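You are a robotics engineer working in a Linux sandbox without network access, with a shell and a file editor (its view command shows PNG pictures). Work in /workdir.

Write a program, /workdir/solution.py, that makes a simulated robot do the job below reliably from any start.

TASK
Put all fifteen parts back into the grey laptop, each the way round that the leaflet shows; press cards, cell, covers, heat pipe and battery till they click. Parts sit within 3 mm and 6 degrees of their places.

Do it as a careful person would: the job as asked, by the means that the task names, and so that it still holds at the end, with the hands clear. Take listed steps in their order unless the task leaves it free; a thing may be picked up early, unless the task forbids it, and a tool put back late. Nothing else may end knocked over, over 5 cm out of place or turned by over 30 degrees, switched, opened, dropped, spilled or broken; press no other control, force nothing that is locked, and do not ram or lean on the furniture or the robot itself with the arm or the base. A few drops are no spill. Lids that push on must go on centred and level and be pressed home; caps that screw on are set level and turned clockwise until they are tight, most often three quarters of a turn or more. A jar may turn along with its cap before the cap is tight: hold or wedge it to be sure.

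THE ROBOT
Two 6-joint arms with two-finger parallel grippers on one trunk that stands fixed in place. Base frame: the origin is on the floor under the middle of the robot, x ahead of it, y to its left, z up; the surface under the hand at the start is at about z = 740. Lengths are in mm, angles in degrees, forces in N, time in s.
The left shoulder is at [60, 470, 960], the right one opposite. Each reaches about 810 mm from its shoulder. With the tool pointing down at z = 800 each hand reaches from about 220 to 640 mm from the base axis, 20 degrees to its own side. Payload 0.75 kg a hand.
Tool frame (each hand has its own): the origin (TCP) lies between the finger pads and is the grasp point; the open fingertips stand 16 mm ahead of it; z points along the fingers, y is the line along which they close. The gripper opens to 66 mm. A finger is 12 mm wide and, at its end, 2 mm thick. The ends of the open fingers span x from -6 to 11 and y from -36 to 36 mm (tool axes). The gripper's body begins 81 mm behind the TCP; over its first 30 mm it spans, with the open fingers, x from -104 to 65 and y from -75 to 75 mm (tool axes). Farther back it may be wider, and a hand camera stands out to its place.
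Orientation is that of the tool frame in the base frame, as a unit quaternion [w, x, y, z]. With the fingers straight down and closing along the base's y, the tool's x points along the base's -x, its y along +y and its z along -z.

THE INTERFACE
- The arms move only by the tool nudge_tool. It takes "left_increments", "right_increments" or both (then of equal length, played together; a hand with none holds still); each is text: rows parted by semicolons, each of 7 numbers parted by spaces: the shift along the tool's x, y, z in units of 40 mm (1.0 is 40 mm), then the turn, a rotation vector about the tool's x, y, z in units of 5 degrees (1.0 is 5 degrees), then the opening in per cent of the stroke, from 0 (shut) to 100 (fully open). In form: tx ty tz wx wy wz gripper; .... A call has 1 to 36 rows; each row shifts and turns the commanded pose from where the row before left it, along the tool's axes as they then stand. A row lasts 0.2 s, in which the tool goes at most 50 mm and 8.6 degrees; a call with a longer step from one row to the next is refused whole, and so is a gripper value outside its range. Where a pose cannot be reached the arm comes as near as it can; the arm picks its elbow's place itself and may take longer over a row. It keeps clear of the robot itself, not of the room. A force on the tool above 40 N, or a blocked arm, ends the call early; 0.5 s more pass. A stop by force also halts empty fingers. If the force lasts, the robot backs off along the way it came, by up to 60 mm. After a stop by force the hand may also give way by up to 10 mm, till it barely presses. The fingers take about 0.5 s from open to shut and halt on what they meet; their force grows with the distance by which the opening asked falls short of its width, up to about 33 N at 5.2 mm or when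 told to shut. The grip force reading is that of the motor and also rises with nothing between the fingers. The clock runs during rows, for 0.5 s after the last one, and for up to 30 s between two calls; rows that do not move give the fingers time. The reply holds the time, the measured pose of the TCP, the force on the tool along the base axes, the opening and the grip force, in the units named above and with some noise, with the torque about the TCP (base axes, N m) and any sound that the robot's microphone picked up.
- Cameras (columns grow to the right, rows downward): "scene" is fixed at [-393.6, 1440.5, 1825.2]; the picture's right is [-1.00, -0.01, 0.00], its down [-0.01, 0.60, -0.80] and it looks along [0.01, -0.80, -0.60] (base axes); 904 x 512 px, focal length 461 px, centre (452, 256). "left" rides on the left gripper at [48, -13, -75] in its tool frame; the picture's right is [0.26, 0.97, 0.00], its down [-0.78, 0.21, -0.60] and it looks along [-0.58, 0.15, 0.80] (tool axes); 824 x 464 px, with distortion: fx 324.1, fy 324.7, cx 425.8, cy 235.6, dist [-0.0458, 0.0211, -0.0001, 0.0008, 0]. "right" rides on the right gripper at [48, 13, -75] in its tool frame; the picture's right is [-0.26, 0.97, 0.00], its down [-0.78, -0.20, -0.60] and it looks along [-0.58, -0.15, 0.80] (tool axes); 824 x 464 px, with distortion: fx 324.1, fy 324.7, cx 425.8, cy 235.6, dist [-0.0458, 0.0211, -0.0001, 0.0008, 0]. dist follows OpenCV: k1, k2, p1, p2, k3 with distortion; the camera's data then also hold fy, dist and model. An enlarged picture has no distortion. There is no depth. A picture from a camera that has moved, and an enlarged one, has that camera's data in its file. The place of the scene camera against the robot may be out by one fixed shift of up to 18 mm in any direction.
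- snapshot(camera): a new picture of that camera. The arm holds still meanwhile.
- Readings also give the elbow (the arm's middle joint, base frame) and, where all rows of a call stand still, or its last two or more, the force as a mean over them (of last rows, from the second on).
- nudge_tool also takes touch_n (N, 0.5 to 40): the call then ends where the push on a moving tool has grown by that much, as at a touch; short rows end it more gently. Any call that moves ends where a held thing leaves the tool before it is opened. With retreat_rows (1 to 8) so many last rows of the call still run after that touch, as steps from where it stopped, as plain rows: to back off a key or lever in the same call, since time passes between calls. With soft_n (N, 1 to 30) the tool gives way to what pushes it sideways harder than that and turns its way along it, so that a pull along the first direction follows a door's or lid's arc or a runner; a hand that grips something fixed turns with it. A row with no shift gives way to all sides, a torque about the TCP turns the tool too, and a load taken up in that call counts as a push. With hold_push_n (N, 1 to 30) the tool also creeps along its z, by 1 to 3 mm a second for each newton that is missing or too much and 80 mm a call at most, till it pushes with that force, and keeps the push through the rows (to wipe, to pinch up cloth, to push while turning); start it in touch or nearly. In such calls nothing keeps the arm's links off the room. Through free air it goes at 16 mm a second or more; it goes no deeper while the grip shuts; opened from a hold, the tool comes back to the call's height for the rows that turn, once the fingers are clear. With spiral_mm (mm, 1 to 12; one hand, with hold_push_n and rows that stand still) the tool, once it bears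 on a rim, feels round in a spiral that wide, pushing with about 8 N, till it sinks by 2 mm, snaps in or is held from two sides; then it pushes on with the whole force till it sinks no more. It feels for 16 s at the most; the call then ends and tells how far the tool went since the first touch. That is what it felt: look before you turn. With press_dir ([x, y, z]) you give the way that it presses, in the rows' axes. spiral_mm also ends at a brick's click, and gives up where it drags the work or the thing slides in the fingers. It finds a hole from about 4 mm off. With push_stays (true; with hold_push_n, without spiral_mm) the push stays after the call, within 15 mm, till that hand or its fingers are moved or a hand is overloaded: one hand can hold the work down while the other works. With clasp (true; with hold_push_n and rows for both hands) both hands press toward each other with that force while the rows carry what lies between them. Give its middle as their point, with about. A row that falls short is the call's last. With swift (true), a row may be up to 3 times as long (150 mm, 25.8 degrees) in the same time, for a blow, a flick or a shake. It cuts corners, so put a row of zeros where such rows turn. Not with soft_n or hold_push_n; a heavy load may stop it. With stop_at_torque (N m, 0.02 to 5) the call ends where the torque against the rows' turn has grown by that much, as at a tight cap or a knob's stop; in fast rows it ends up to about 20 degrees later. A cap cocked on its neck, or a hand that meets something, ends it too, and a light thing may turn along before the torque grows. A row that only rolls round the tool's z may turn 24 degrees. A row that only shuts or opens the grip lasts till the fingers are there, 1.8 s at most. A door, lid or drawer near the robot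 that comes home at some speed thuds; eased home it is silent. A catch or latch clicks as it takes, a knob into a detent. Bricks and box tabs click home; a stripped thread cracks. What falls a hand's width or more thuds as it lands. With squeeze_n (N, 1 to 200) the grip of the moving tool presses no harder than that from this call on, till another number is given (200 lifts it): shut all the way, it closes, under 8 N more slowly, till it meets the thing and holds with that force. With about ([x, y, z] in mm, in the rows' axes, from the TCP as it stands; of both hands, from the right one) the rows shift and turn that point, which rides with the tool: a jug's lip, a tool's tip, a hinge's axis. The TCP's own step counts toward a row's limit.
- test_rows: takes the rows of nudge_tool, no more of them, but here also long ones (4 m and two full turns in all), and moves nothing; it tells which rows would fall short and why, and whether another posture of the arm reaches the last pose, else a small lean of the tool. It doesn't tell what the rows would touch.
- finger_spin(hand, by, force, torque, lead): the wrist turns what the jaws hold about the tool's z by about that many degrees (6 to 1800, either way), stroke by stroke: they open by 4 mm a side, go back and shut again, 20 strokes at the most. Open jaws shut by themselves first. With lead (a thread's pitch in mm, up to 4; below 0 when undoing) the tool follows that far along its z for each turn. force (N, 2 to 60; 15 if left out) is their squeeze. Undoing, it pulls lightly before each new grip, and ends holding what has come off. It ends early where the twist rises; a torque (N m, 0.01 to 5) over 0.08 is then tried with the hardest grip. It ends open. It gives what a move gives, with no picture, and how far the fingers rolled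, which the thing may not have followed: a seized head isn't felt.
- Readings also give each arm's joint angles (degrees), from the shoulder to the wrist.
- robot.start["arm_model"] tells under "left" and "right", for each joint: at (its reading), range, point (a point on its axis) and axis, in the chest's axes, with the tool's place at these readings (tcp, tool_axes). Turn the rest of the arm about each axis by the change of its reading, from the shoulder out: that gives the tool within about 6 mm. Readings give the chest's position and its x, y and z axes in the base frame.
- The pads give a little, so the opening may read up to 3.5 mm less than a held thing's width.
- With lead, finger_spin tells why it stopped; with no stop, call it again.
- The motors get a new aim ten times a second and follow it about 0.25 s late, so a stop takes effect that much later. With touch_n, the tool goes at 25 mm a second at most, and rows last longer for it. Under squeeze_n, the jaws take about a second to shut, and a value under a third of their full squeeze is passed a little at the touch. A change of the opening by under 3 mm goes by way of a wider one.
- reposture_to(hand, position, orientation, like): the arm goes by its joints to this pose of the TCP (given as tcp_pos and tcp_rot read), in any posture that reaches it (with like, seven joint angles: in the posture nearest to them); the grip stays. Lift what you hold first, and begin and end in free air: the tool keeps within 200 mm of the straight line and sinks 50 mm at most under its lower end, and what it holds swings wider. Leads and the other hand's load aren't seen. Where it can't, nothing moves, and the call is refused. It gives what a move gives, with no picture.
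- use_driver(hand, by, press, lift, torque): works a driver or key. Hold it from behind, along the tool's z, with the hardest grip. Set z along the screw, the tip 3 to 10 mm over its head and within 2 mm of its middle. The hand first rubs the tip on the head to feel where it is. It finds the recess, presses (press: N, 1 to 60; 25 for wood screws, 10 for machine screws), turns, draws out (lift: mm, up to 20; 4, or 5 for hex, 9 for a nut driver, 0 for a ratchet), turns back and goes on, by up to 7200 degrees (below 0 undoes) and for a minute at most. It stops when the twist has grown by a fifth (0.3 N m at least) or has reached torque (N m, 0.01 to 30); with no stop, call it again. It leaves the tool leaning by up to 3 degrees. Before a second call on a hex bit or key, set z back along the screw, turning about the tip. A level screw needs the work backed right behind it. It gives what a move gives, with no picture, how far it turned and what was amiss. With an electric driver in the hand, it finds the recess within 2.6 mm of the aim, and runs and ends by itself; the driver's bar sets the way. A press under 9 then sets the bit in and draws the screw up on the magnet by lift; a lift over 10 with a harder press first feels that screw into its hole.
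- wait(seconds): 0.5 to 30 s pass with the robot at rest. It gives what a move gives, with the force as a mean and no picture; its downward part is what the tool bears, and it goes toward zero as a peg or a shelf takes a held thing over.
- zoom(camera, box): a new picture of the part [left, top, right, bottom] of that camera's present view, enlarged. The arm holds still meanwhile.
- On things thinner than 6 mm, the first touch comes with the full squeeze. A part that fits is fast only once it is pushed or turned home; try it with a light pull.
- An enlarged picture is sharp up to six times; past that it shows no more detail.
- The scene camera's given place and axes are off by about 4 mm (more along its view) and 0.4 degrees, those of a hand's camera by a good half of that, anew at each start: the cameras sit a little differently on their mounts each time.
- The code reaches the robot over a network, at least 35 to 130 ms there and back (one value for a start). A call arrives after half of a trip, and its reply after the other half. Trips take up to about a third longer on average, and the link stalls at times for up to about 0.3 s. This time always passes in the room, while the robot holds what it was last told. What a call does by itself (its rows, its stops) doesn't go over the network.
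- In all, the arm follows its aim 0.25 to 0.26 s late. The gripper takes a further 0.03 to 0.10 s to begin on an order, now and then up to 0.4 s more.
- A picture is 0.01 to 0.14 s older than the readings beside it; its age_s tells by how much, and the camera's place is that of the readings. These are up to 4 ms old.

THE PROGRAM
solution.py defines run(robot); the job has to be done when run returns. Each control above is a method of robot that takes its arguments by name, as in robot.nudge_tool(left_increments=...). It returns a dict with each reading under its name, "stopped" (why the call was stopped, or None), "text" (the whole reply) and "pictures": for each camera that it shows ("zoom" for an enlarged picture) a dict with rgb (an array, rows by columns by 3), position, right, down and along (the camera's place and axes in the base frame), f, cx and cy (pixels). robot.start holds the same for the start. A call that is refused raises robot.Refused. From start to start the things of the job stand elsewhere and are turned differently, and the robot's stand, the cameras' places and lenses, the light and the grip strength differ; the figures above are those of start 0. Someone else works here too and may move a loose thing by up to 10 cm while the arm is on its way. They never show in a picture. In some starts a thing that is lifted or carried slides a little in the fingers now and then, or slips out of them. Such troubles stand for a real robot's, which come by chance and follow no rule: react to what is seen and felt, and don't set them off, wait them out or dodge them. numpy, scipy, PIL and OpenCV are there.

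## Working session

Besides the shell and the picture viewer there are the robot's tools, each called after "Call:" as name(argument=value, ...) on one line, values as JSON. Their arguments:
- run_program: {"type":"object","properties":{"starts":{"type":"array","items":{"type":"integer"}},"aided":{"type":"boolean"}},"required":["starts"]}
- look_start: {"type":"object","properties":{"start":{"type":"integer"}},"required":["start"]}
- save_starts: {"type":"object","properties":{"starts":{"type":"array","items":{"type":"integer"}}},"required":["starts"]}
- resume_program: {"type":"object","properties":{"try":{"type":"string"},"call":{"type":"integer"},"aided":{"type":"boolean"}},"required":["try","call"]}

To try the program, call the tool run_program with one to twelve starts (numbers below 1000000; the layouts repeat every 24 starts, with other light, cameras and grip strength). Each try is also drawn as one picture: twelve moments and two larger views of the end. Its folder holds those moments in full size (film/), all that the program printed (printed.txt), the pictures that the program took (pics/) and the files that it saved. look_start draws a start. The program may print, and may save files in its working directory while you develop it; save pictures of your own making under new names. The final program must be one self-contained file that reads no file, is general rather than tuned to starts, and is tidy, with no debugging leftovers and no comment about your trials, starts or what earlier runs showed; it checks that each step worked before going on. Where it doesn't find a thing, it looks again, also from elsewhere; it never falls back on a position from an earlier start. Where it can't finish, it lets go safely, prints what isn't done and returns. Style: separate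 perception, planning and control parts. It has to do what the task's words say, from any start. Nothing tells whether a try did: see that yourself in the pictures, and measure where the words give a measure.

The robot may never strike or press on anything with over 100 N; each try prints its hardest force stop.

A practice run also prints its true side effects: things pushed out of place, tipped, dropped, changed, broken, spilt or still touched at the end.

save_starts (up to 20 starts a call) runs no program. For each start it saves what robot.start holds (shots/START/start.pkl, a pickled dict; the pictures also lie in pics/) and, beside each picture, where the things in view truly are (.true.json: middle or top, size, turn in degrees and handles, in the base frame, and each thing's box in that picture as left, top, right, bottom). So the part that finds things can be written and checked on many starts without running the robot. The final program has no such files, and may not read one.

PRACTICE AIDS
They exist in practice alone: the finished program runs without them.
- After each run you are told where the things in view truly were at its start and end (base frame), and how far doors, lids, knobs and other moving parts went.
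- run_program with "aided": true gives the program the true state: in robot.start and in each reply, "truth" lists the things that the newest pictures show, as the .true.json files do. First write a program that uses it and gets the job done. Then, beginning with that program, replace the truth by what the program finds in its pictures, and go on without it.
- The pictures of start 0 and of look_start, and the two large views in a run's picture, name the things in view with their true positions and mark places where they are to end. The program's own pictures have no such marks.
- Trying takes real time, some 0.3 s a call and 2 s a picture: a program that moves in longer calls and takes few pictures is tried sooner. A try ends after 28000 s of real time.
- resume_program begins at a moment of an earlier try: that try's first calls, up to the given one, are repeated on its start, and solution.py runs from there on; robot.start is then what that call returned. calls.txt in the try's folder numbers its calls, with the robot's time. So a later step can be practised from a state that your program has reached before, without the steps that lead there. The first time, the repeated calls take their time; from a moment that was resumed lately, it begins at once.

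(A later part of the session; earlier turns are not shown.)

View /tmp/a.png

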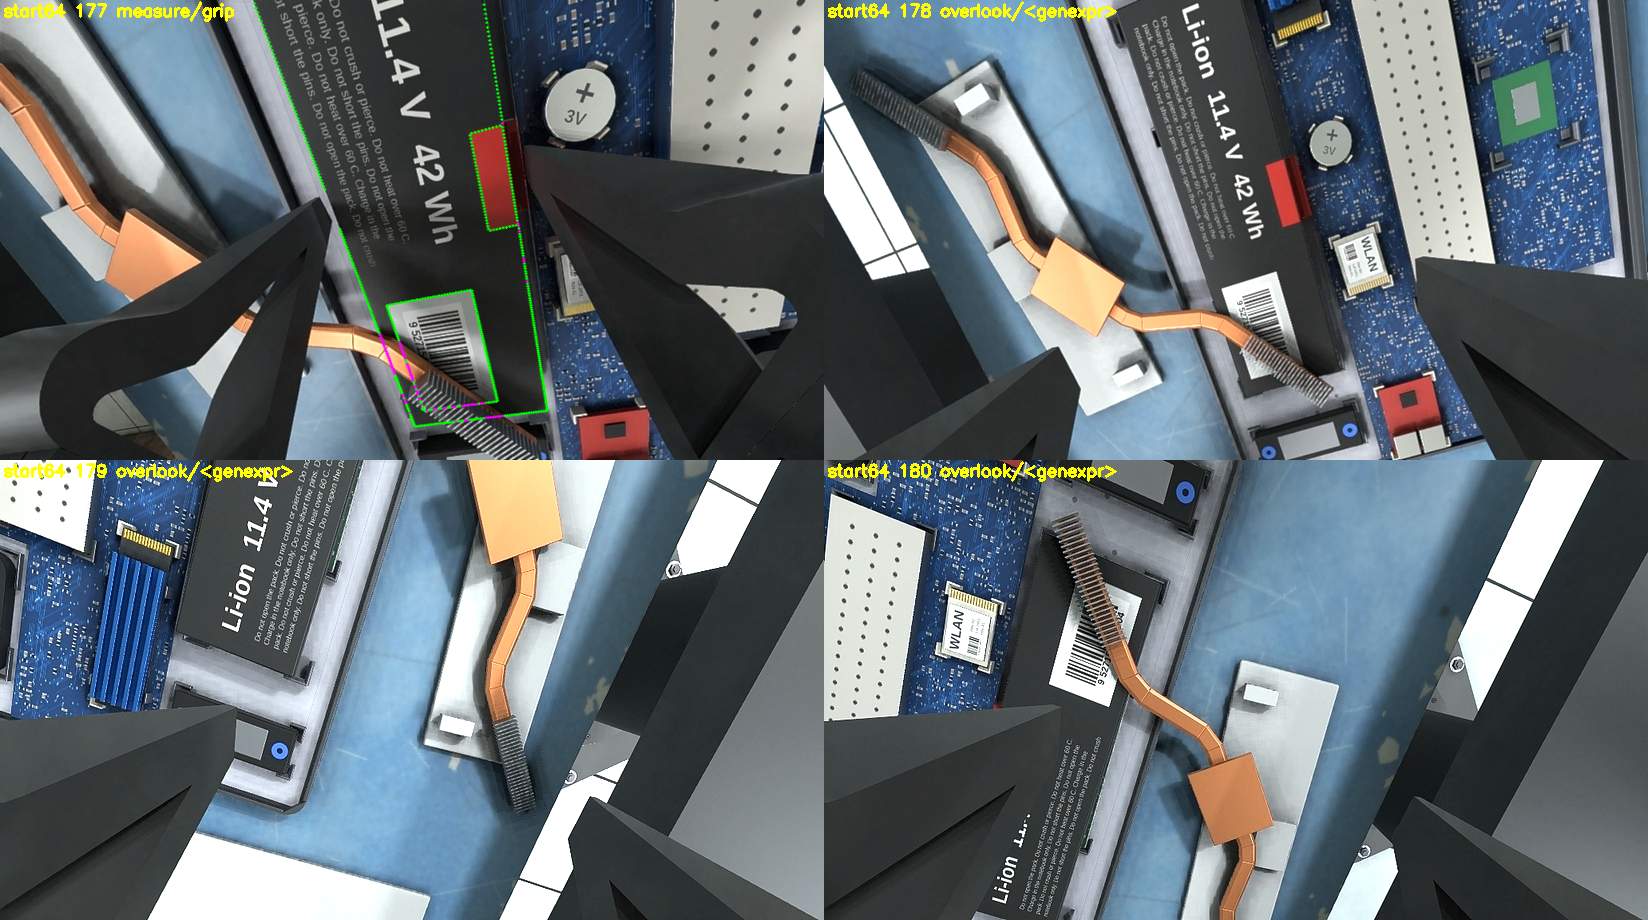

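```bash
cd /workdir && wc -l src/*.py && cat src/70_job.py
```

```text
   78 src/00_head.py
  182 src/10_models.py
   49 src/20_kin.py
  262 src/30_vision.py
   69 src/35_calib.py
  212 src/40_scene.py
  151 src/50_plan.py
  303 src/55_grasp.py
  171 src/60_control.py
  449 src/70_job.py
 1926 total

# ---------------------------------------------------------------- the job

TIP = FINGERTIP.mean(0)
ATTEMPTS, LANDINGS = 9, 5
HOVER, SINK = 4.5, 1.5     # how far above its guides a part is lined up, and how far below its seat it is sent
PRESSES = (6, 12, 17)      # N
# Where the cameras look, in the laptop's frame: to calibrate (u, v, distance, swing of the hand), to see what lies on
# an arm's side (u, v, heading), and in a close search (u, v).
MARKS = ((0, -110, 380, 180), (50, -30, 260, 90), (50, -30, 260, -90), (0, -30, 300, -40))
SWEEPS = ((220, 170, 180), (250, 0, 80), (420, 0, 80))
SPOTS = [(u, v) for u in range(-490, 491, 140) for v in (-150, 20, 190)]


def weighing(height, tilt, yaw):
    """Weights for Arm.creep: what an error in height (per mm) and in tilt and yaw (per degree) counts for."""
    return np.diag([1, 1, height, tilt, tilt, yaw])


def corners_of(model):
    return np.vstack([prism.corners() for prism in model.prisms])


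def beneath(bay):
    """The bays whose parts this one's covers."""
    upper = Part(bay.model, bay.seat)
    return [lower for lower in BAYS[:BAYS.index(bay)] if overlap(Part(lower.model, lower.seat), upper)]


def in_place(bay, lying):
    """Whether a part lies in its bay; where there is a catch, only its click tells that the part is down."""
    aside, high, turned, tilt = deviation(bay.model, bay.seat, lying)
    return aside < 2.4 and turned < 4.5 and (bay.clicks or (high < 2.2 and tilt < 3))


class Job:
    def __init__(self, robot):
        self.link = Link(robot)
        self.arms = {side: Arm(self.link, side) for side in ('right', 'left')}
        self.scene, self.busy = None, self.arms['left']

    # ---- getting about

    def travel(self, arm, end, load=()):
        """Take an arm to a posture, clear of what is known; load: points on what it holds, in the tool's frame."""
        if self.scene is None:
            return arm.go(end)
        points = np.vstack([*finger_pieces(arm.opening, [FINGERTIP]), *load])
        arm.follow(route(arm.side, arm.joints, end, Relief(self.scene), points, 30.0 if load else 42.0))

    def travel_to(self, arm, tool, load=()):
        self.travel(arm, nearest_posture(arm.side, tool, inverse(arm.side, tool), TIP), load)

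    def back_off(self, arm):
        """Lift the hand off whatever it is at."""
        for _ in range(3):
            try:
                if apply(arm.tool, TIP)[2] < PEDESTAL + 35:
                    arm.reach(shift(z=30) @ arm.tool, TIP, 8, free=not arm.halted)
                return arm.regain()
            except Trouble as trouble:
                print(f'backing off: {trouble}')

    def park(self, arm):
        outward = -SENSE[arm.side]
        self.travel(arm, viewpoint(arm.side, arm.mount, [400, outward * 520, LAPTOP_LEVEL], 330, -outward * 75))

    def use(self, side):
        """The arm of that side, once the other one is out of its way."""
        if self.busy is not self.arms[side]:
            self.park(self.busy)
        self.busy = self.arms[side]
        return self.busy

    # ---- looking round

    def overlook(self, side, target, distance, heading, load=()):
        """A wide picture of a place, or None if that arm cannot get there."""
        for swerve in (0, 25, -25, 60, -60):
            q = viewpoint(side, self.arms[side].mount, target, distance, heading + swerve)
            if q is not None and (self.scene is None or Relief(self.scene).crowding(forward(side, q), STROKE) == 0):
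                try:
                    self.travel(self.use(side), q, load)
                    return self.busy.look(WIDE_FRAME)
                except Trouble as trouble:
                    print(f'looking round: {trouble}')
                    self.back_off(self.busy)
        return None

    def look_at(self, spot, distance):
        """A wide picture of a place by the handier arm, or None if neither can get there."""
        sides = sorted(self.arms, key=lambda side: norm(spot - SHOULDER[side]) - 150 * (side == self.busy.side))
        return next(filter(None, (self.overlook(side, spot, distance, SENSE[side] * 85) for side in sides)), None)

    def survey(self):
        """Find the laptop, calibrate both arms on it, and find the leaflet and the parts."""
        for y in (40, -90, 170):
            view = self.overlook('right', [500, y, LAPTOP_LEVEL], 450, 165)
            if view and (first := find_laptop(view, shift(520, y, LAPTOP_LEVEL) @ turn(z=-90))).support > 0.6:
                break
        else:
            raise Trouble('the laptop is not in sight')
        scene, marks, sweeps = Scene(first.pose), [view], []
        for side in self.arms:
            outward = -SENSE[side]
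            for u, v, distance, swing in MARKS:
                target = apply(scene.level, [-outward * u, v, 0])
                marks.append(self.overlook(side, target, distance, bearing(side, target) + outward * swing))
            for u, v, heading in SWEEPS:
                sweeps.append(self.overlook(side, apply(scene.level, [-outward * u, v, 0]), 450, -outward * heading))
        marks, sweeps, self.scene = [view for view in marks if view], [view for view in sweeps if view], scene
        self.calibrate(marks, sweeps)
        scene.first_place, scene.leaflet = scene.level, find_leaflet(marks + sweeps, scene.laptop)
        scene.discover(marks, [HEAT_PIPE])
        scene.discover(sweeps, scene.wanted())
        self.seek(scene.wanted(), self.busy.tool[:3, 3])

    def calibrate(self, marks, others):
        for arm in self.arms.values():
            calibrate_mount(arm, [view for view in marks + others if view.arm is arm])
        sightings = []
        for view in marks:
            view.locate()
            seen = find_laptop(view, self.scene.level, extent=(70, 70), swing=9)
            if seen.support > 0.6:
                sightings.append((view, inv(view.camera) @ seen.pose))
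        self.scene.laptop, _ = calibrate_joints(list(self.arms.values()), sightings, self.scene.level)
        for view in marks + others:
            view.locate()

    def seek(self, models, near):
        """Look from closer at one place after another, the nearest first, till no part of these kinds is missing."""
        scene = self.scene
        spots = [np.r_[near[:2], BOARD]] + [apply(scene.level, [u, v, -5]) for u, v in SPOTS]
        for spot in sorted(spots, key=lambda spot: norm(spot[:2] - near[:2])):
            if set(models) & set(scene.wanted()) and (view := self.look_at(spot, 320)):
                scene.discover([view], scene.wanted())

    def refind_laptop(self, arm, held=()):
        """Look for the laptop from above; held: what is in the hand, as (model, pose). Tells whether it was found."""
        scene, load = self.scene, [apply(tool_part, corners_of(model)) for model, tool_part in held]
        for u in (0, -90, 90):
            target = apply(scene.level, [u, -20, 0])
            if view := self.overlook(arm.side, target, 380, bearing(arm.side, target) - SENSE[arm.side] * 90, load):
                covers = scene.covers() + [(model, view.tool @ tool_part) for model, tool_part in held]
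                seen = find_laptop(view, scene.level, scene.laptop_prisms(), (130, 130), 30, covers)
                if seen.support > TRUSTED:
                    scene.laptop = seen.pose
                    return True
        return False

    def measure(self, arm, model, guess, doubt):
        """The pose of a part that lies below the hand."""
        return trusted(model, sight(arm.look(), model, guess, doubt))

    def check_hold(self, arm, model, held):
        """Measure the part in the hand and the laptop below it in one picture; returns how the part is held."""
        view = arm.look()
        found = trusted(model, sight_held(view, model, held))
        self.scene.track_laptop(view, [(model, found)])
        return inv(view.tool) @ found

    def inspect(self, view, part):
        """Measure a part that lies in the laptop; returns its pose in the laptop's frame."""
        scene = self.scene
        found = trusted(part.model, sight(view, part.model, scene.laptop @ inv(scene.level) @ part.pose, 2.5))
        scene.track_laptop(view, [(part.model, found)])
        part.pose = scene.settled(found)
        return inv(scene.laptop) @ found

    # ---- handling a part

    def approach(self, errand, side, part_tool, opening):
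        """Bring the open hand over the part and see how it lies; None if it has moved so as to call for a new plan."""
        scene, arm, part = self.scene, self.use(side), errand.part
        arm.opening = opening
        self.travel_to(arm, shift(z=40) @ errand.start @ part_tool)
        view = arm.look()
        lying = identify(view, part.model, part.pose)
        if lying is None:
            raise Trouble(f'the {part.model.name} is no longer where it was')
        if scene.in_laptop(lying[:3, 3]):
            with contextlib.suppress(Trouble):
                scene.track_laptop(view, [(part.model, lying)])
        aside, _, turned, _ = deviation(part.model, part.pose, lying)
        part.pose = scene.settled(lying)
        return lying if aside < 14 and turned < 10 else None

    def grip(self, arm, model, lying, pick):
        """Come down round the part, take it and lift it; returns its pose in the tool's frame."""
        hold, part_tool = pick.grasp.hold, pick.part_tool
        above = shift(z=model.size[2] - hold.height + 5)
        arm.reach(above @ lying @ part_tool, TIP)
        lying = self.measure(arm, model, lying, 2.5)
        arm.creep(above @ lying @ part_tool, TIP, weighing(0.25, 0.4, 0.3), 1.5)
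        arm.reach(shift(z=0.7) @ lying @ part_tool, TIP, 5)
        lying = self.measure(arm, model, lying, 1.5)
        arm.creep(lying @ part_tool, TIP, weighing(2, 0.4, 0.3), 2.0, 3)
        miss = inv(arm.tool) @ lying @ part_tool
        held = shift(miss[0, 3], 0, miss[2, 3]) @ turn(y=rotvec(miss)[1]) @ inv(pick.grasp.part_tool())
        arm.set_opening(0, 4)
        if not arm.grips(hold):
            raise Trouble(f'the fingers missed the {model.name}')
        arm.reach(shift(z=22) @ arm.tool, TIP, 8)
        view = arm.look()
        seen = sight_held(view, model, held)
        return inv(view.tool) @ seen.pose if backing(model, seen) > TRUSTED else held

    def land(self, errand, arm, put, held):
        """Set the held part down, centring it a little above the guides or where the fingertips would touch."""
        scene, model, lever = self.scene, errand.model, math.radians(min(errand.model.radius, 80))
        entry = max(post.high for post in errand.bay.guides) - errand.bay.seat[2, 3] - 0.8 if put.final else 2

        def standoff():
            return errand.standoff(put.standing @ inv(held), arm.gap + 1)

        def hovering():
            tool = scene.laptop @ shift(z=max(entry, standoff())) @ put.standing @ inv(held)
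            return raised(arm.side, nearest_posture(arm.side, tool, arm.joints, held[:3, 3]), HOVER)

        def error():
            return inv(scene.laptop @ put.standing) @ arm.tool @ held

        arm.go(hovering(), 12)
        held = self.check_hold(arm, model, held)
        for attempt in range(LANDINGS):
            if attempt:
                arm.rise(entry + HOVER + SINK)
            weights = weighing(1, max(0.35 * lever, 0.11), lever)
            down = weights @ jacobian(arm.side, arm.joints, held[:3, 3])[:, 1]
            weights = (np.eye(6) - 0.8 * np.outer(down, down) / (down @ down)) @ weights
            arm.creep(forward(arm.side, hovering()), held[:3, 3], weights, 0.6, 8)
            arm.rise(max(standoff() - 2.5, 0) - error()[2, 3] - SINK, free=False)
            if self.link.latched:
                return
            held = self.check_hold(arm, model, held)
            if np.abs(error()[:2, 3]).max() + lever * deviation(model, np.eye(4), error())[2] < 1.6 + 0.3 * attempt:
                return

    def let_go(self, arm, width):
        arm.set_opening(width + 5)
        arm.reach(shift(z=25) @ arm.tool, TIP, 8)

    def carry(self, errand, arm, held, width):
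        """Bring the held part over its bay or a stopover; returns which, and how the part is held by then."""
        model = errand.model
        for _ in range(3):
            puts = (errand.best_put(arm.side, shift(z=fall) @ inv(held), width) for fall in (0, 4))
            put = next((put for put in puts if put.cost < math.inf), None)
            if put is None:
                raise Trouble(f'the {model.name} cannot be set down as it is held')
            above = shift(z=28) @ self.scene.laptop @ put.standing
            self.travel_to(arm, above @ inv(held), [apply(held, corners_of(model))])
            before, held = held, self.check_hold(arm, model, held)
            if norm(pose_error(before, held, np.zeros(3))) < 4:
                break
        return put, held

    def deliver(self, errand, arm, held, width):
        """Set the held part down in its bay or at a stopover and let go of it; returns which."""
        model, bay = errand.model, errand.bay
        for left in (2, 1, 0):
            try:
                put, held = self.carry(errand, arm, held, width)
                self.link.latched = False
                self.land(errand, arm, put, held)
                self.let_go(arm, width)
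                return put
            except Trouble as trouble:
                if not arm.holds(width):
                    raise
                print(f'{model.name}: {trouble}')
                self.back_off(arm)
                if left and self.refind_laptop(arm, [(model, held)]):
                    errand = Errand(self.scene, errand.part, bay)
        self.travel_to(arm, shift(z=25) @ errand.start @ inv(held), [apply(held, corners_of(model))])
        arm.reach(errand.start @ inv(held), TIP, 5, free=False)
        self.let_go(arm, width)
        raise Trouble(f'the {model.name} had to be put back')

    def touch_down(self, arm, tool):
        """Set the shut fingertips on something, with the tool at this pose."""
        arm.opening = 0
        self.travel_to(arm, shift(z=25) @ tool)
        over = raised(arm.side, nearest_posture(arm.side, tool, arm.joints, TIP), 6)
        arm.go(over, 10)
        arm.creep(forward(arm.side, over), TIP, weighing(0.5, 0.1, 0.1), 1.5)
        arm.rise(tool[2, 3] - arm.tool[2, 3] - 2, free=False)

    def press(self, errand, lying):
        """Press on a part in its bay, harder and harder till it clicks."""
        touch = best_touch(errand, self.busy)
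        if touch.cost == math.inf:
            return
        arm = self.use(touch.side)
        try:
            self.touch_down(arm, self.scene.laptop @ lying @ touch.part_tool)
            for force in PRESSES:
                if not self.link.latched:
                    arm.lean(force, TIP)
            arm.lean(0, TIP, 0)
        except Trouble as trouble:
            print(f'pressing the {errand.model.name}: {trouble}')
        self.back_off(arm)
        arm.set_opening(STROKE)

    def drag(self, errand, touch):
        """Draw a part that is hard to grip where it lies a little way with the fingertips."""
        lying = self.approach(errand, touch.side, touch.part_tool, STROKE)
        if lying is not None:
            arm, part = self.busy, errand.part
            move = errand.way_home() if errand.near_home(20) else touch.move
            self.touch_down(arm, lying @ touch.part_tool)
            arm.stroke(move[:3, 3], PRESSES[0], TIP)
            part.pose, part.inspected = move @ part.pose, False
            self.back_off(arm)

    def draw_laptop_nearer(self):
        """Pinch the laptop's rim and draw it a little toward the robot if its far bays are hard to reach."""
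        scene, rim = self.scene, LAPTOP.holds[0]
        for deeper in (0, 1.5, 3):
            haul = best_haul(scene)
            if haul is None:
                return
            try:
                arm = self.use(haul.side)
                arm.opening = jaws_for(rim) + 3
                for height in (40, 18):
                    self.travel_to(arm, shift(z=height) @ scene.laptop @ haul.part_tool)
                    scene.track_laptop(arm.look(), [])
                tool = shift(z=-deeper) @ scene.laptop @ haul.part_tool
                arm.creep(shift(z=18) @ tool, TIP, weighing(0.25, 0.4, 0.3), 1.5)
                arm.reach(tool, TIP, 5)
                arm.creep(tool, TIP, weighing(1, 0.3, 0.3), 2.0, 2)
                arm.set_opening(0, 4)
                if not arm.grips(rim):
                    raise Trouble('the fingers missed the rim')
                arm.haul(haul.move @ arm.tool, TIP)
            except Trouble as trouble:
                print(f'drawing the laptop nearer: {trouble}')
            self.free_hand(self.busy)
            self.refind_laptop(self.busy)

    # ---- one bay after another

    def seat(self, part, bay):
        """See how a part that was set down lies; in its bay it is pressed if need be and counted as seated."""
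        scene, part.inspected = self.scene, True
        for presses_left in (2, 1, 0):
            lying = self.inspect(self.busy.look(), part)
            aside, _, turned, _ = deviation(part.model, bay.seat, lying)
            if self.link.latched or not (presses_left and bay.clicks and aside < 3 and turned < 6):
                break
            self.press(Errand(scene, part, bay), lying)
        if in_place(bay, lying) and (self.link.latched or not bay.clicks):
            scene.loose.remove(part)
            scene.seated[bay] = shift(*lying[:2, 3], bay.seat[2, 3]) @ turn(z=yaw_of(lying))

    def fetch(self, part, bay, tried, attempt):
        """Move a part one stage toward its bay, and seat it if it gets there."""
        scene, errand = self.scene, Errand(self.scene, part, bay)
        if not part.inspected and errand.near_home(5) and (touch := best_touch(errand, self.busy)).cost < math.inf:
            if self.approach(errand, touch.side, touch.part_tool, STROKE) is not None:
                self.seat(part, bay)
            return
        pick = errand.best_pick(tried)
        if errand.badly_placed(pick, 14 + 3 * attempt) and (touch := best_drag(errand, self.busy)):
            return self.drag(errand, touch)
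        if pick.side is None:
            raise Trouble(f'the {part.model.name} or its bay is out of reach')
        lying = self.approach(errand, pick.side, pick.part_tool, errand.widest_jaws(pick))
        if lying is None or Errand(scene, part, bay).crowding(pick) > errand.crowding(pick) + 5:
            return
        tried.append(pick)
        held = self.grip(self.busy, part.model, lying, pick)
        scene.loose.remove(part)
        put = self.deliver(errand, self.busy, held, pick.grasp.hold.width)
        part.pose = scene.level @ put.lying
        scene.loose.append(part)
        self.seat(part, bay)

    def refit(self, bay):
        """Try to fill a bay."""
        scene, tried, near = self.scene, [], self.scene.laptop[:3, 3]
        self.link.latched, scene.doubted = False, []
        for attempt in range(ATTEMPTS):
            if bay in scene.seated:
                return
            self.seek([bay.model], near)
            parts = [part for part in scene.loose if part.model is bay.model]
            if not parts:
                return print(f'no {bay.model.name} is in sight')
            part = max(parts, key=lambda part: 1e3 * scene.in_laptop(part.pose[:3, 3])
                       + np.sign(bay.seat[0, 3]) * apply(inv(scene.laptop), part.pose[:3, 3])[0])
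            try:
                self.fetch(part, bay, tried, attempt)
            except Trouble as trouble:
                print(f'{bay.model.name}: {trouble}')
                near = part.pose[:3, 3] if part in scene.loose else apply(self.busy.tool, TIP)
                scene.doubted += [other for other in scene.loose if other is part]
                scene.loose = [other for other in scene.loose if other is not part]
                self.free_hand(self.busy)

    def free_hand(self, arm):
        if arm.opening == 0:
            with contextlib.suppress(Trouble):
                arm.set_opening(arm.gap + 8)
        self.back_off(arm)
        arm.opening = STROKE

    def recheck(self, bay):
        """Look once more at a seated part that is neither latched nor covered, and put it right if it has shifted."""
        scene = self.scene
        if bay not in scene.seated or bay.clicks or any(bay in beneath(upper) for upper in scene.seated):
            return
        part = Part(bay.model, scene.level @ scene.seated[bay])
        view = self.look_at(part.pose[:3, 3], 200)
        with contextlib.suppress(Trouble):
            if view is None or in_place(bay, self.inspect(view, part)):
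                return
        print(f'the {bay.model.name} seems to have shifted')
        del scene.seated[bay]
        scene.loose.append(part)
        self.refit(bay)

    def refit_all(self):
        """Fill the bays in their order, none before those beneath it; what is left gets a second turn."""
        for bay in BAYS * 2:
            for other in beneath(bay) + [bay]:
                self.recheck(other)
            if all(lower in self.scene.seated for lower in beneath(bay)):
                self.refit(bay)


def run(robot):
    job = Job(robot)
    try:
        job.survey()
        job.draw_laptop_nearer()
        job.refit_all()
    except Trouble as trouble:
        print(f'giving up: {trouble}')
    try:
        job.free_hand(job.busy)
        job.park(job.busy)
    except Trouble as trouble:
        print(f'withdrawing: {trouble}')
    left = [bay.model.name for bay in BAYS if job.scene is None or bay not in job.scene.seated]
    print('not fitted: ' + ', '.join(left) if left else 'all fifteen parts are fitted')
```

```bash
cd /workdir && cat src/55_grasp.py
```

```text
# ---------------------------------------------------------------- planning: grasps

PITCHES = (-33, -27, -21, -14, -7, 0, 7, 14, 21, 27, 32, 35, 37.5)
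JAW_MARGIN = 4.5
TIPPINGS = (0, 5, 10, 15, 20, 25, 30, 35)
STOPOVER_COST = 6.0    # of setting a part down in the laptop, to take it with the other hand or another grasp
DRAG = 40.0            # how far a part that cannot be gripped is drawn over the table
EASY_REACH = 690.0     # the stretch up to which the bays are easy to fill


@dataclass(eq=False)
class Grasp:
    hold: Hold
    spot: np.ndarray    # between the fingertips, in the part's frame, with x along the sides that are held
    lean: np.ndarray    # the tool's pose in that spot's frame
    cost: float

    @functools.cache
    def part_tool(self, spin=0):
        """The tool's pose in the part's frame, with the jaws askew by spin."""
        return self.spot @ turn(z=spin) @ self.lean


@dataclass
class Pick:
    cost: float
    side: str = None
    grasp: Grasp = None
    spin: float = 0

    @property
    def part_tool(self):
        return self.grasp.part_tool(self.spin)


@dataclass
class Put:
    cost: float
    lying: np.ndarray = None      # the part's pose in the laptop's frame
    standing: np.ndarray = None   # and its pose as it is let go, which may be tipped on an edge
    final: bool = False


def deviation(model, wanted, found):
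    """How far a part is from a pose: sideways and upward (mm), and turned and tilted (degrees)."""
    error = inv(wanted) @ found
    turned = abs(wrap(yaw_of(error), model.period)) if model.period else 0.0
    return norm(error[:2, 3]), error[2, 3], turned, tilt_of(error)


def cheapest(options):
    return min(options, key=lambda option: option.cost)


def touching(heading, pitch, roll=0.0):
    """The tool with the lowest part of its fingertips on the origin."""
    lean = facing(heading, pitch) @ turn(x=roll)
    corners = apply(lean, FINGERTIP)
    share = np.clip(0.5 - pitch / 70, 0, 1)
    x, y, _ = (1 - share) * corners[0] + share * corners[1]
    return shift(-x, -y, -corners[:, 2].min()) @ lean


@functools.cache
def grasps_of(model):
    """The ways to hold a part; a thick one can also be held near its top."""
    return [Grasp(hold, shift(*hold.middle, hold.height + higher) @ turn(z=hold.heading) @ shift(x=offset),
                  touching(flip, pitch),
                  hold.cost + ((pitch - 16) / 22) ** 2 + 3 * abs(offset) / model.radius + 2 * higher)
            for hold in model.holds for flip in (0, 180) for pitch in PITCHES
            for offset in np.unique(np.linspace(-hold.span, hold.span, 5))
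            for higher in ((0, 2) if hold.height > 0 else (0,))]


def spins_for(model, hold):
    """The angles by which the jaws may stand askew; they turn the part straight as they shut."""
    if model.period == 0:
        return range(0, 360, 30)
    if model is HEAT_PIPE or hold.width > 55:
        return (0,)
    return (0, -12, 12, -24, 24) if hold.width < 45 else (0, -12, 12)


def jaws_for(hold, skew=0.0):
    """The opening with which to come down round a part."""
    return min(hold.width / math.cos(math.radians(skew)) + 2 * JAW_MARGIN + abs(skew) / 3, STROKE)


def tipped(model, lying, angle):
    """A part's pose in the laptop when it stands on its near edge, tipped toward the robot."""
    way = math.copysign(1, lying[1, 1])
    edge = shift(y=-way * model.prisms[0].outline[:, 1].max())
    return lying @ edge @ turn(x=way * angle) @ inv(edge)


@functools.cache
def footprint(model):
    xs, ys = (np.linspace(-size / 2, size / 2, size // 2) for size in model.size[:2])
    return np.array(list(itertools.product(xs, ys, [0])))


class Errand:
    """The planner for bringing one part to its bay, directly or by way of a stopover."""

    def __init__(self, scene, part, bay):
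        self.laptop, self.part, self.model, self.bay = scene.level, part, part.model, bay
        self.relief = Relief(scene, without=part)
        self.cradled = part.pose[2, 3] > PEDESTAL - 3 and not scene.in_laptop(part.pose[:3, 3])
        foot = apply(part.pose, footprint(self.model))
        sunk = np.median(self.relief.under(self.relief.heights, foot) - foot[:, 2])
        self.start = shift(z=max(sunk, 0)) @ part.pose
        seats = [bay.seat @ turn(z=spin) for spin in np.arange(0, 360, self.model.period or 90)]
        self.finals = [Put(angle / 2, seat, tipped(self.model, seat, angle), True)
                       for angle in TIPPINGS for seat in seats]

    def choose(self, puts, side, part_tool, width):
        """The best of some puts for a hand that holds the part so."""
        if not puts:
            return Put(math.inf)
        tools = self.laptop @ np.array([put.standing for put in puts]) @ part_tool
        costs = self.relief.reach_costs(side, tools, width + 3) + [put.cost for put in puts]
        return replace(puts[costs.argmin()], cost=costs.min())

    def resting(self, place):
        """The put that lets the part lie over a place in the laptop, the dearer the less steadily; or None."""
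        relief, foot = self.relief, footprint(self.model)
        points = apply(self.laptop @ place, foot)
        heights = relief.under(relief.heights, points)
        bearing_points = heights > heights.max() - 0.5
        if not relief.under(relief.firm, points[bearing_points]).all():
            return None
        border = relief.under(relief.near, apply(self.laptop @ place, foot * (1 + 4 / np.array(self.model.size))))
        margin = cv2.pointPolygonTest(cv2.convexHull(foot[bearing_points, :2].astype(np.float32)), (0, 0), True)
        if border.max() > heights.max() + 0.5 or margin < 7:
            return None
        lying = shift(z=heights.max() - LAPTOP_LEVEL) @ place
        return Put(STOPOVER_COST + max(0, min(*self.model.size[:2], 36) / 2 - margin), lying, lying)

    def finishes(self):
        """The picks from which the part could go straight into its bay, cheapest first."""
        picks = []
        for side, grasp in itertools.product(SHOULDER, grasps_of(self.model)):
            put = self.choose(self.finals, side, grasp.part_tool(), grasp.hold.width)
            picks.append(Pick(grasp.cost + put.cost, side, grasp))
        return sorted((pick for pick in picks if pick.cost < math.inf), key=lambda pick: pick.cost)

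    def stopovers(self):
        """Where the part could be set down, with the cost of going on from there."""
        spins, half_turn = [turn(z=yaw) for yaw in range(0, 180, 15)], turn(z=180)
        places = [shift(x, y) @ spin for x in range(-140, 141, 10) for y in range(-85, 86, 15) for spin in spins]
        puts = list(filter(None, map(self.resting, places)))
        puts += [Put(put.cost, put.lying @ half_turn, put.lying @ half_turn) for put in puts]
        if not puts or not self.finishes:
            return []
        lyings = self.laptop @ np.array([put.lying for put in puts])
        onward = np.min([pick.cost + self.relief.reach_costs(
            pick.side, lyings @ pick.part_tool, jaws_for(pick.grasp.hold), pick.grasp.hold.width)
            for pick in self.finishes[:50]], axis=0)
        return [replace(put, cost=put.cost + cost) for cost, put in zip(onward, puts) if cost < math.inf]

    def best_put(self, side, part_tool, width, limit=math.inf):
        """Where a hand should bring the part that it holds so; what costs more than limit is of no interest."""
        best = self.choose(self.finals, side, part_tool, width)
        limit = min(limit, best.cost)
        if limit <= STOPOVER_COST:
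            return best
        stopovers = [put for put in self.stopovers if put.cost < limit]
        return cheapest([best, self.choose(stopovers, side, part_tool, width)])

    def skew(self, spin):
        return spin if self.model.period else 0.0

    def picks(self, side, hold, spin):
        """The picks by one hand at a hold, with what each costs at the part's present place."""
        grasps, skew = [grasp for grasp in grasps_of(self.model) if grasp.hold is hold], self.skew(spin)
        tools = self.start @ np.array([grasp.part_tool(spin) for grasp in grasps])
        costs = self.relief.reach_costs(side, tools, jaws_for(hold, skew), hold.width)
        costs += abs(skew) * max(self.model.radius, 40) / 200
        return [Pick(grasp.cost + cost, side, grasp, spin) for grasp, cost in zip(grasps, costs) if cost < math.inf]

    def best_pick(self, tried):
        """The hand and grasp with which to take the part: askew if need be, and unlike the picks already tried."""
        picks = [pick for side in SHOULDER for hold in self.model.holds for spin in spins_for(self.model, hold)
                 for pick in self.picks(side, hold, spin)]
        for pick, old in itertools.product(picks, tried):
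            if pick.side == old.side and pick.grasp.hold is old.grasp.hold:
                pick.cost += 1.5 * math.exp(-norm(pick.part_tool[:3, 3] - old.part_tool[:3, 3]) / 8)
        best, weighed = Pick(math.inf), set()
        for pick in sorted(picks, key=lambda pick: pick.cost):
            if pick.cost < best.cost and (pick.side, pick.grasp) not in weighed:
                weighed.add((pick.side, pick.grasp))
                put = self.best_put(pick.side, pick.grasp.part_tool(), pick.grasp.hold.width, best.cost - pick.cost)
                pick.cost += put.cost
                best = cheapest([best, pick])
        return best

    def badly_placed(self, pick, bearable):
        """Whether the part could be drawn away from a place that adds more than is bearable to the best pick's cost."""
        return (pick.cost > bearable and not self.cradled and bool(self.finishes)
                and pick.cost > self.finishes[0].cost + bearable)

    def crowding(self, pick, wider=0.0):
        opening = min(jaws_for(pick.grasp.hold, self.skew(pick.spin)) + wider, STROKE)
        return self.relief.crowding(self.start @ pick.part_tool, opening, pick.grasp.hold.width)

    def standoff(self, laptop_tool, width):
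        """How far above a pose in the laptop's frame the fingertips would meet something."""
        return -self.relief.finger_room(self.laptop @ laptop_tool, width)

    def way_home(self):
        """The shift over the table that would bring the part to its bay, or None if it lies turned against it."""
        seat = self.laptop @ self.bay.seat
        return shift(*(seat - self.part.pose)[:2, 3]) if deviation(self.model, seat, self.part.pose)[2] < 8 else None

    def near_home(self, within):
        return self.way_home() is not None and norm(self.way_home()[:3, 3]) < within

    def widest_jaws(self, pick):
        """The opening with which to come down round the part: wider than needed where there is room."""
        wider = 0
        while wider < 6 and abs(self.crowding(pick, wider + 4) - self.crowding(pick)) < 0.1:
            wider += 2
        return min(jaws_for(pick.grasp.hold, self.skew(pick.spin)) + wider, STROKE)


# ---------------------------------------------------------------- planning: pressing and dragging

@dataclass
class Touch:
    cost: float
    side: str
    part_tool: np.ndarray
    move: np.ndarray    # the shift over the table that the hand is to make in touch


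@functools.cache
def leans():
    """The poses of the tool with its shut fingertips on the origin, and what each costs."""
    angles = list(itertools.product(range(0, 360, 15), (-45, -39) + PITCHES, (0, -15, 15, -28, 28, -40, 40)))
    return (np.array([touching(*angle) for angle in angles]),
            np.array([((pitch - 12) / 15) ** 2 + (roll / 15) ** 2 for _, pitch, roll in angles]))


def top_spots(model):
    """Points on a part's top that a fingertip may bear on, its middle first."""
    a, b = np.minimum(0.3 * np.array(model.size[:2]), 16)
    spots = [(x, y, max(prism.high for prism in model.prisms
                        if cv2.pointPolygonTest(prism.outline.astype(np.float32), (x, y), True) > -4))
             for x, y in ((0, 0), (-a, 0), (a, 0), (0, -b), (0, b))]
    return [spot for spot in spots if spot[2] > spots[0][2] - 1.5]


def best_touch(errand, arm, move=np.eye(4)):
    """How to bear on a part with shut fingertips, if possible with the arm that is there."""
    poses, lean_costs = leans()
    options = []
    for side, (k, spot) in itertools.product(SHOULDER, enumerate(top_spots(errand.model))):
        tools = shift(*apply(errand.start, spot)) @ poses
        turns = np.degrees(np.arccos(np.clip((tools[:, :3, :3] * arm.tool[:3, :3]).sum((1, 2)) / 2 - 0.5, -1, 1)))
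        costs = lean_costs + 3 * (k > 0) + (turns / 60 if side == arm.side else 4) + np.maximum(*(
            errand.relief.reach_costs(side, shift(z=1) @ poses, 0) for poses in (tools, move @ tools)))
        options.append(Touch(costs.min(), side, inv(errand.start) @ tools[costs.argmin()], move))
    return cheapest(options)


def best_drag(errand, arm):
    """How to draw a part by a fingertip into its bay, or by a clear way toward the middle of the arms' reach."""
    relief, foot = errand.relief, apply(errand.start, footprint(errand.model))
    moves = [shift(*apply(turn(z=angle), [DRAG, 0, 0])) for angle in range(0, 360, 20)]
    if errand.near_home(20):
        moves = [errand.way_home()]

    def awkwardness(move):
        middle = apply(move, errand.start[:3, 3])
        swept = np.vstack([foot + share * move[:3, 3] for share in (0.3, 0.6, 1)])
        blocked = max(0, -relief.room(relief.heights, swept) - 1)
        return abs(stretch(middle) - 450) + 3 * max(0, 320 - middle[0]) + 10 * blocked

    touches = (best_touch(errand, arm, move) for move in sorted(moves, key=awkwardness)[:3])
    return next((touch for touch in touches if touch.cost < math.inf), None)


def best_haul(scene):
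    """How to draw the laptop nearer by its rim, under 4 cm from its first place; None if there is no need."""
    seats = apply(scene.level, [bay.seat[:3, 3] for bay in BAYS])
    others = np.vstack([np.empty((0, 3))] + [apply(part.pose, footprint(part.model)) for part in scene.loose])
    clear, back = np.array(LAPTOP.size[:2]) / 2 + 3, shift(*(scene.first_place - scene.level)[:2, 3])
    moves = [shift(x, y) @ back for x in (0, -15, -25) for y in range(-28, 29, 7)]
    moves = [move for move in moves if (np.abs(apply(inv(move @ scene.level), others)[:, :2]) > clear).any(1).all()]
    move = min(moves, key=lambda move: stretch(apply(move, seats)).max(), default=np.eye(4))
    if stretch(seats).max() < max(EASY_REACH, stretch(apply(move, seats)).max() + 8):
        return None
    relief, grasps, options = Relief(scene), grasps_of(LAPTOP), []
    tools = scene.level @ np.array([grasp.part_tool() for grasp in grasps])
    off_line = np.abs(np.cross(tools[:, :3, 3] - scene.level[:3, 3], move[:3, 3])[:, 2]) / max(norm(move[:3, 3]), 1)
    for side in SHOULDER:
        costs = relief.reach_costs(side, shift(z=2) @ tools, jaws_for(LAPTOP.holds[0])) + strain(side, move @ tools)
        costs += off_line / 25 + [grasp.cost for grasp in grasps]
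        options.append(Touch(costs.min(), side, grasps[costs.argmin()].part_tool(), move))
    return cheapest(options) if cheapest(options).cost < math.inf else None
```

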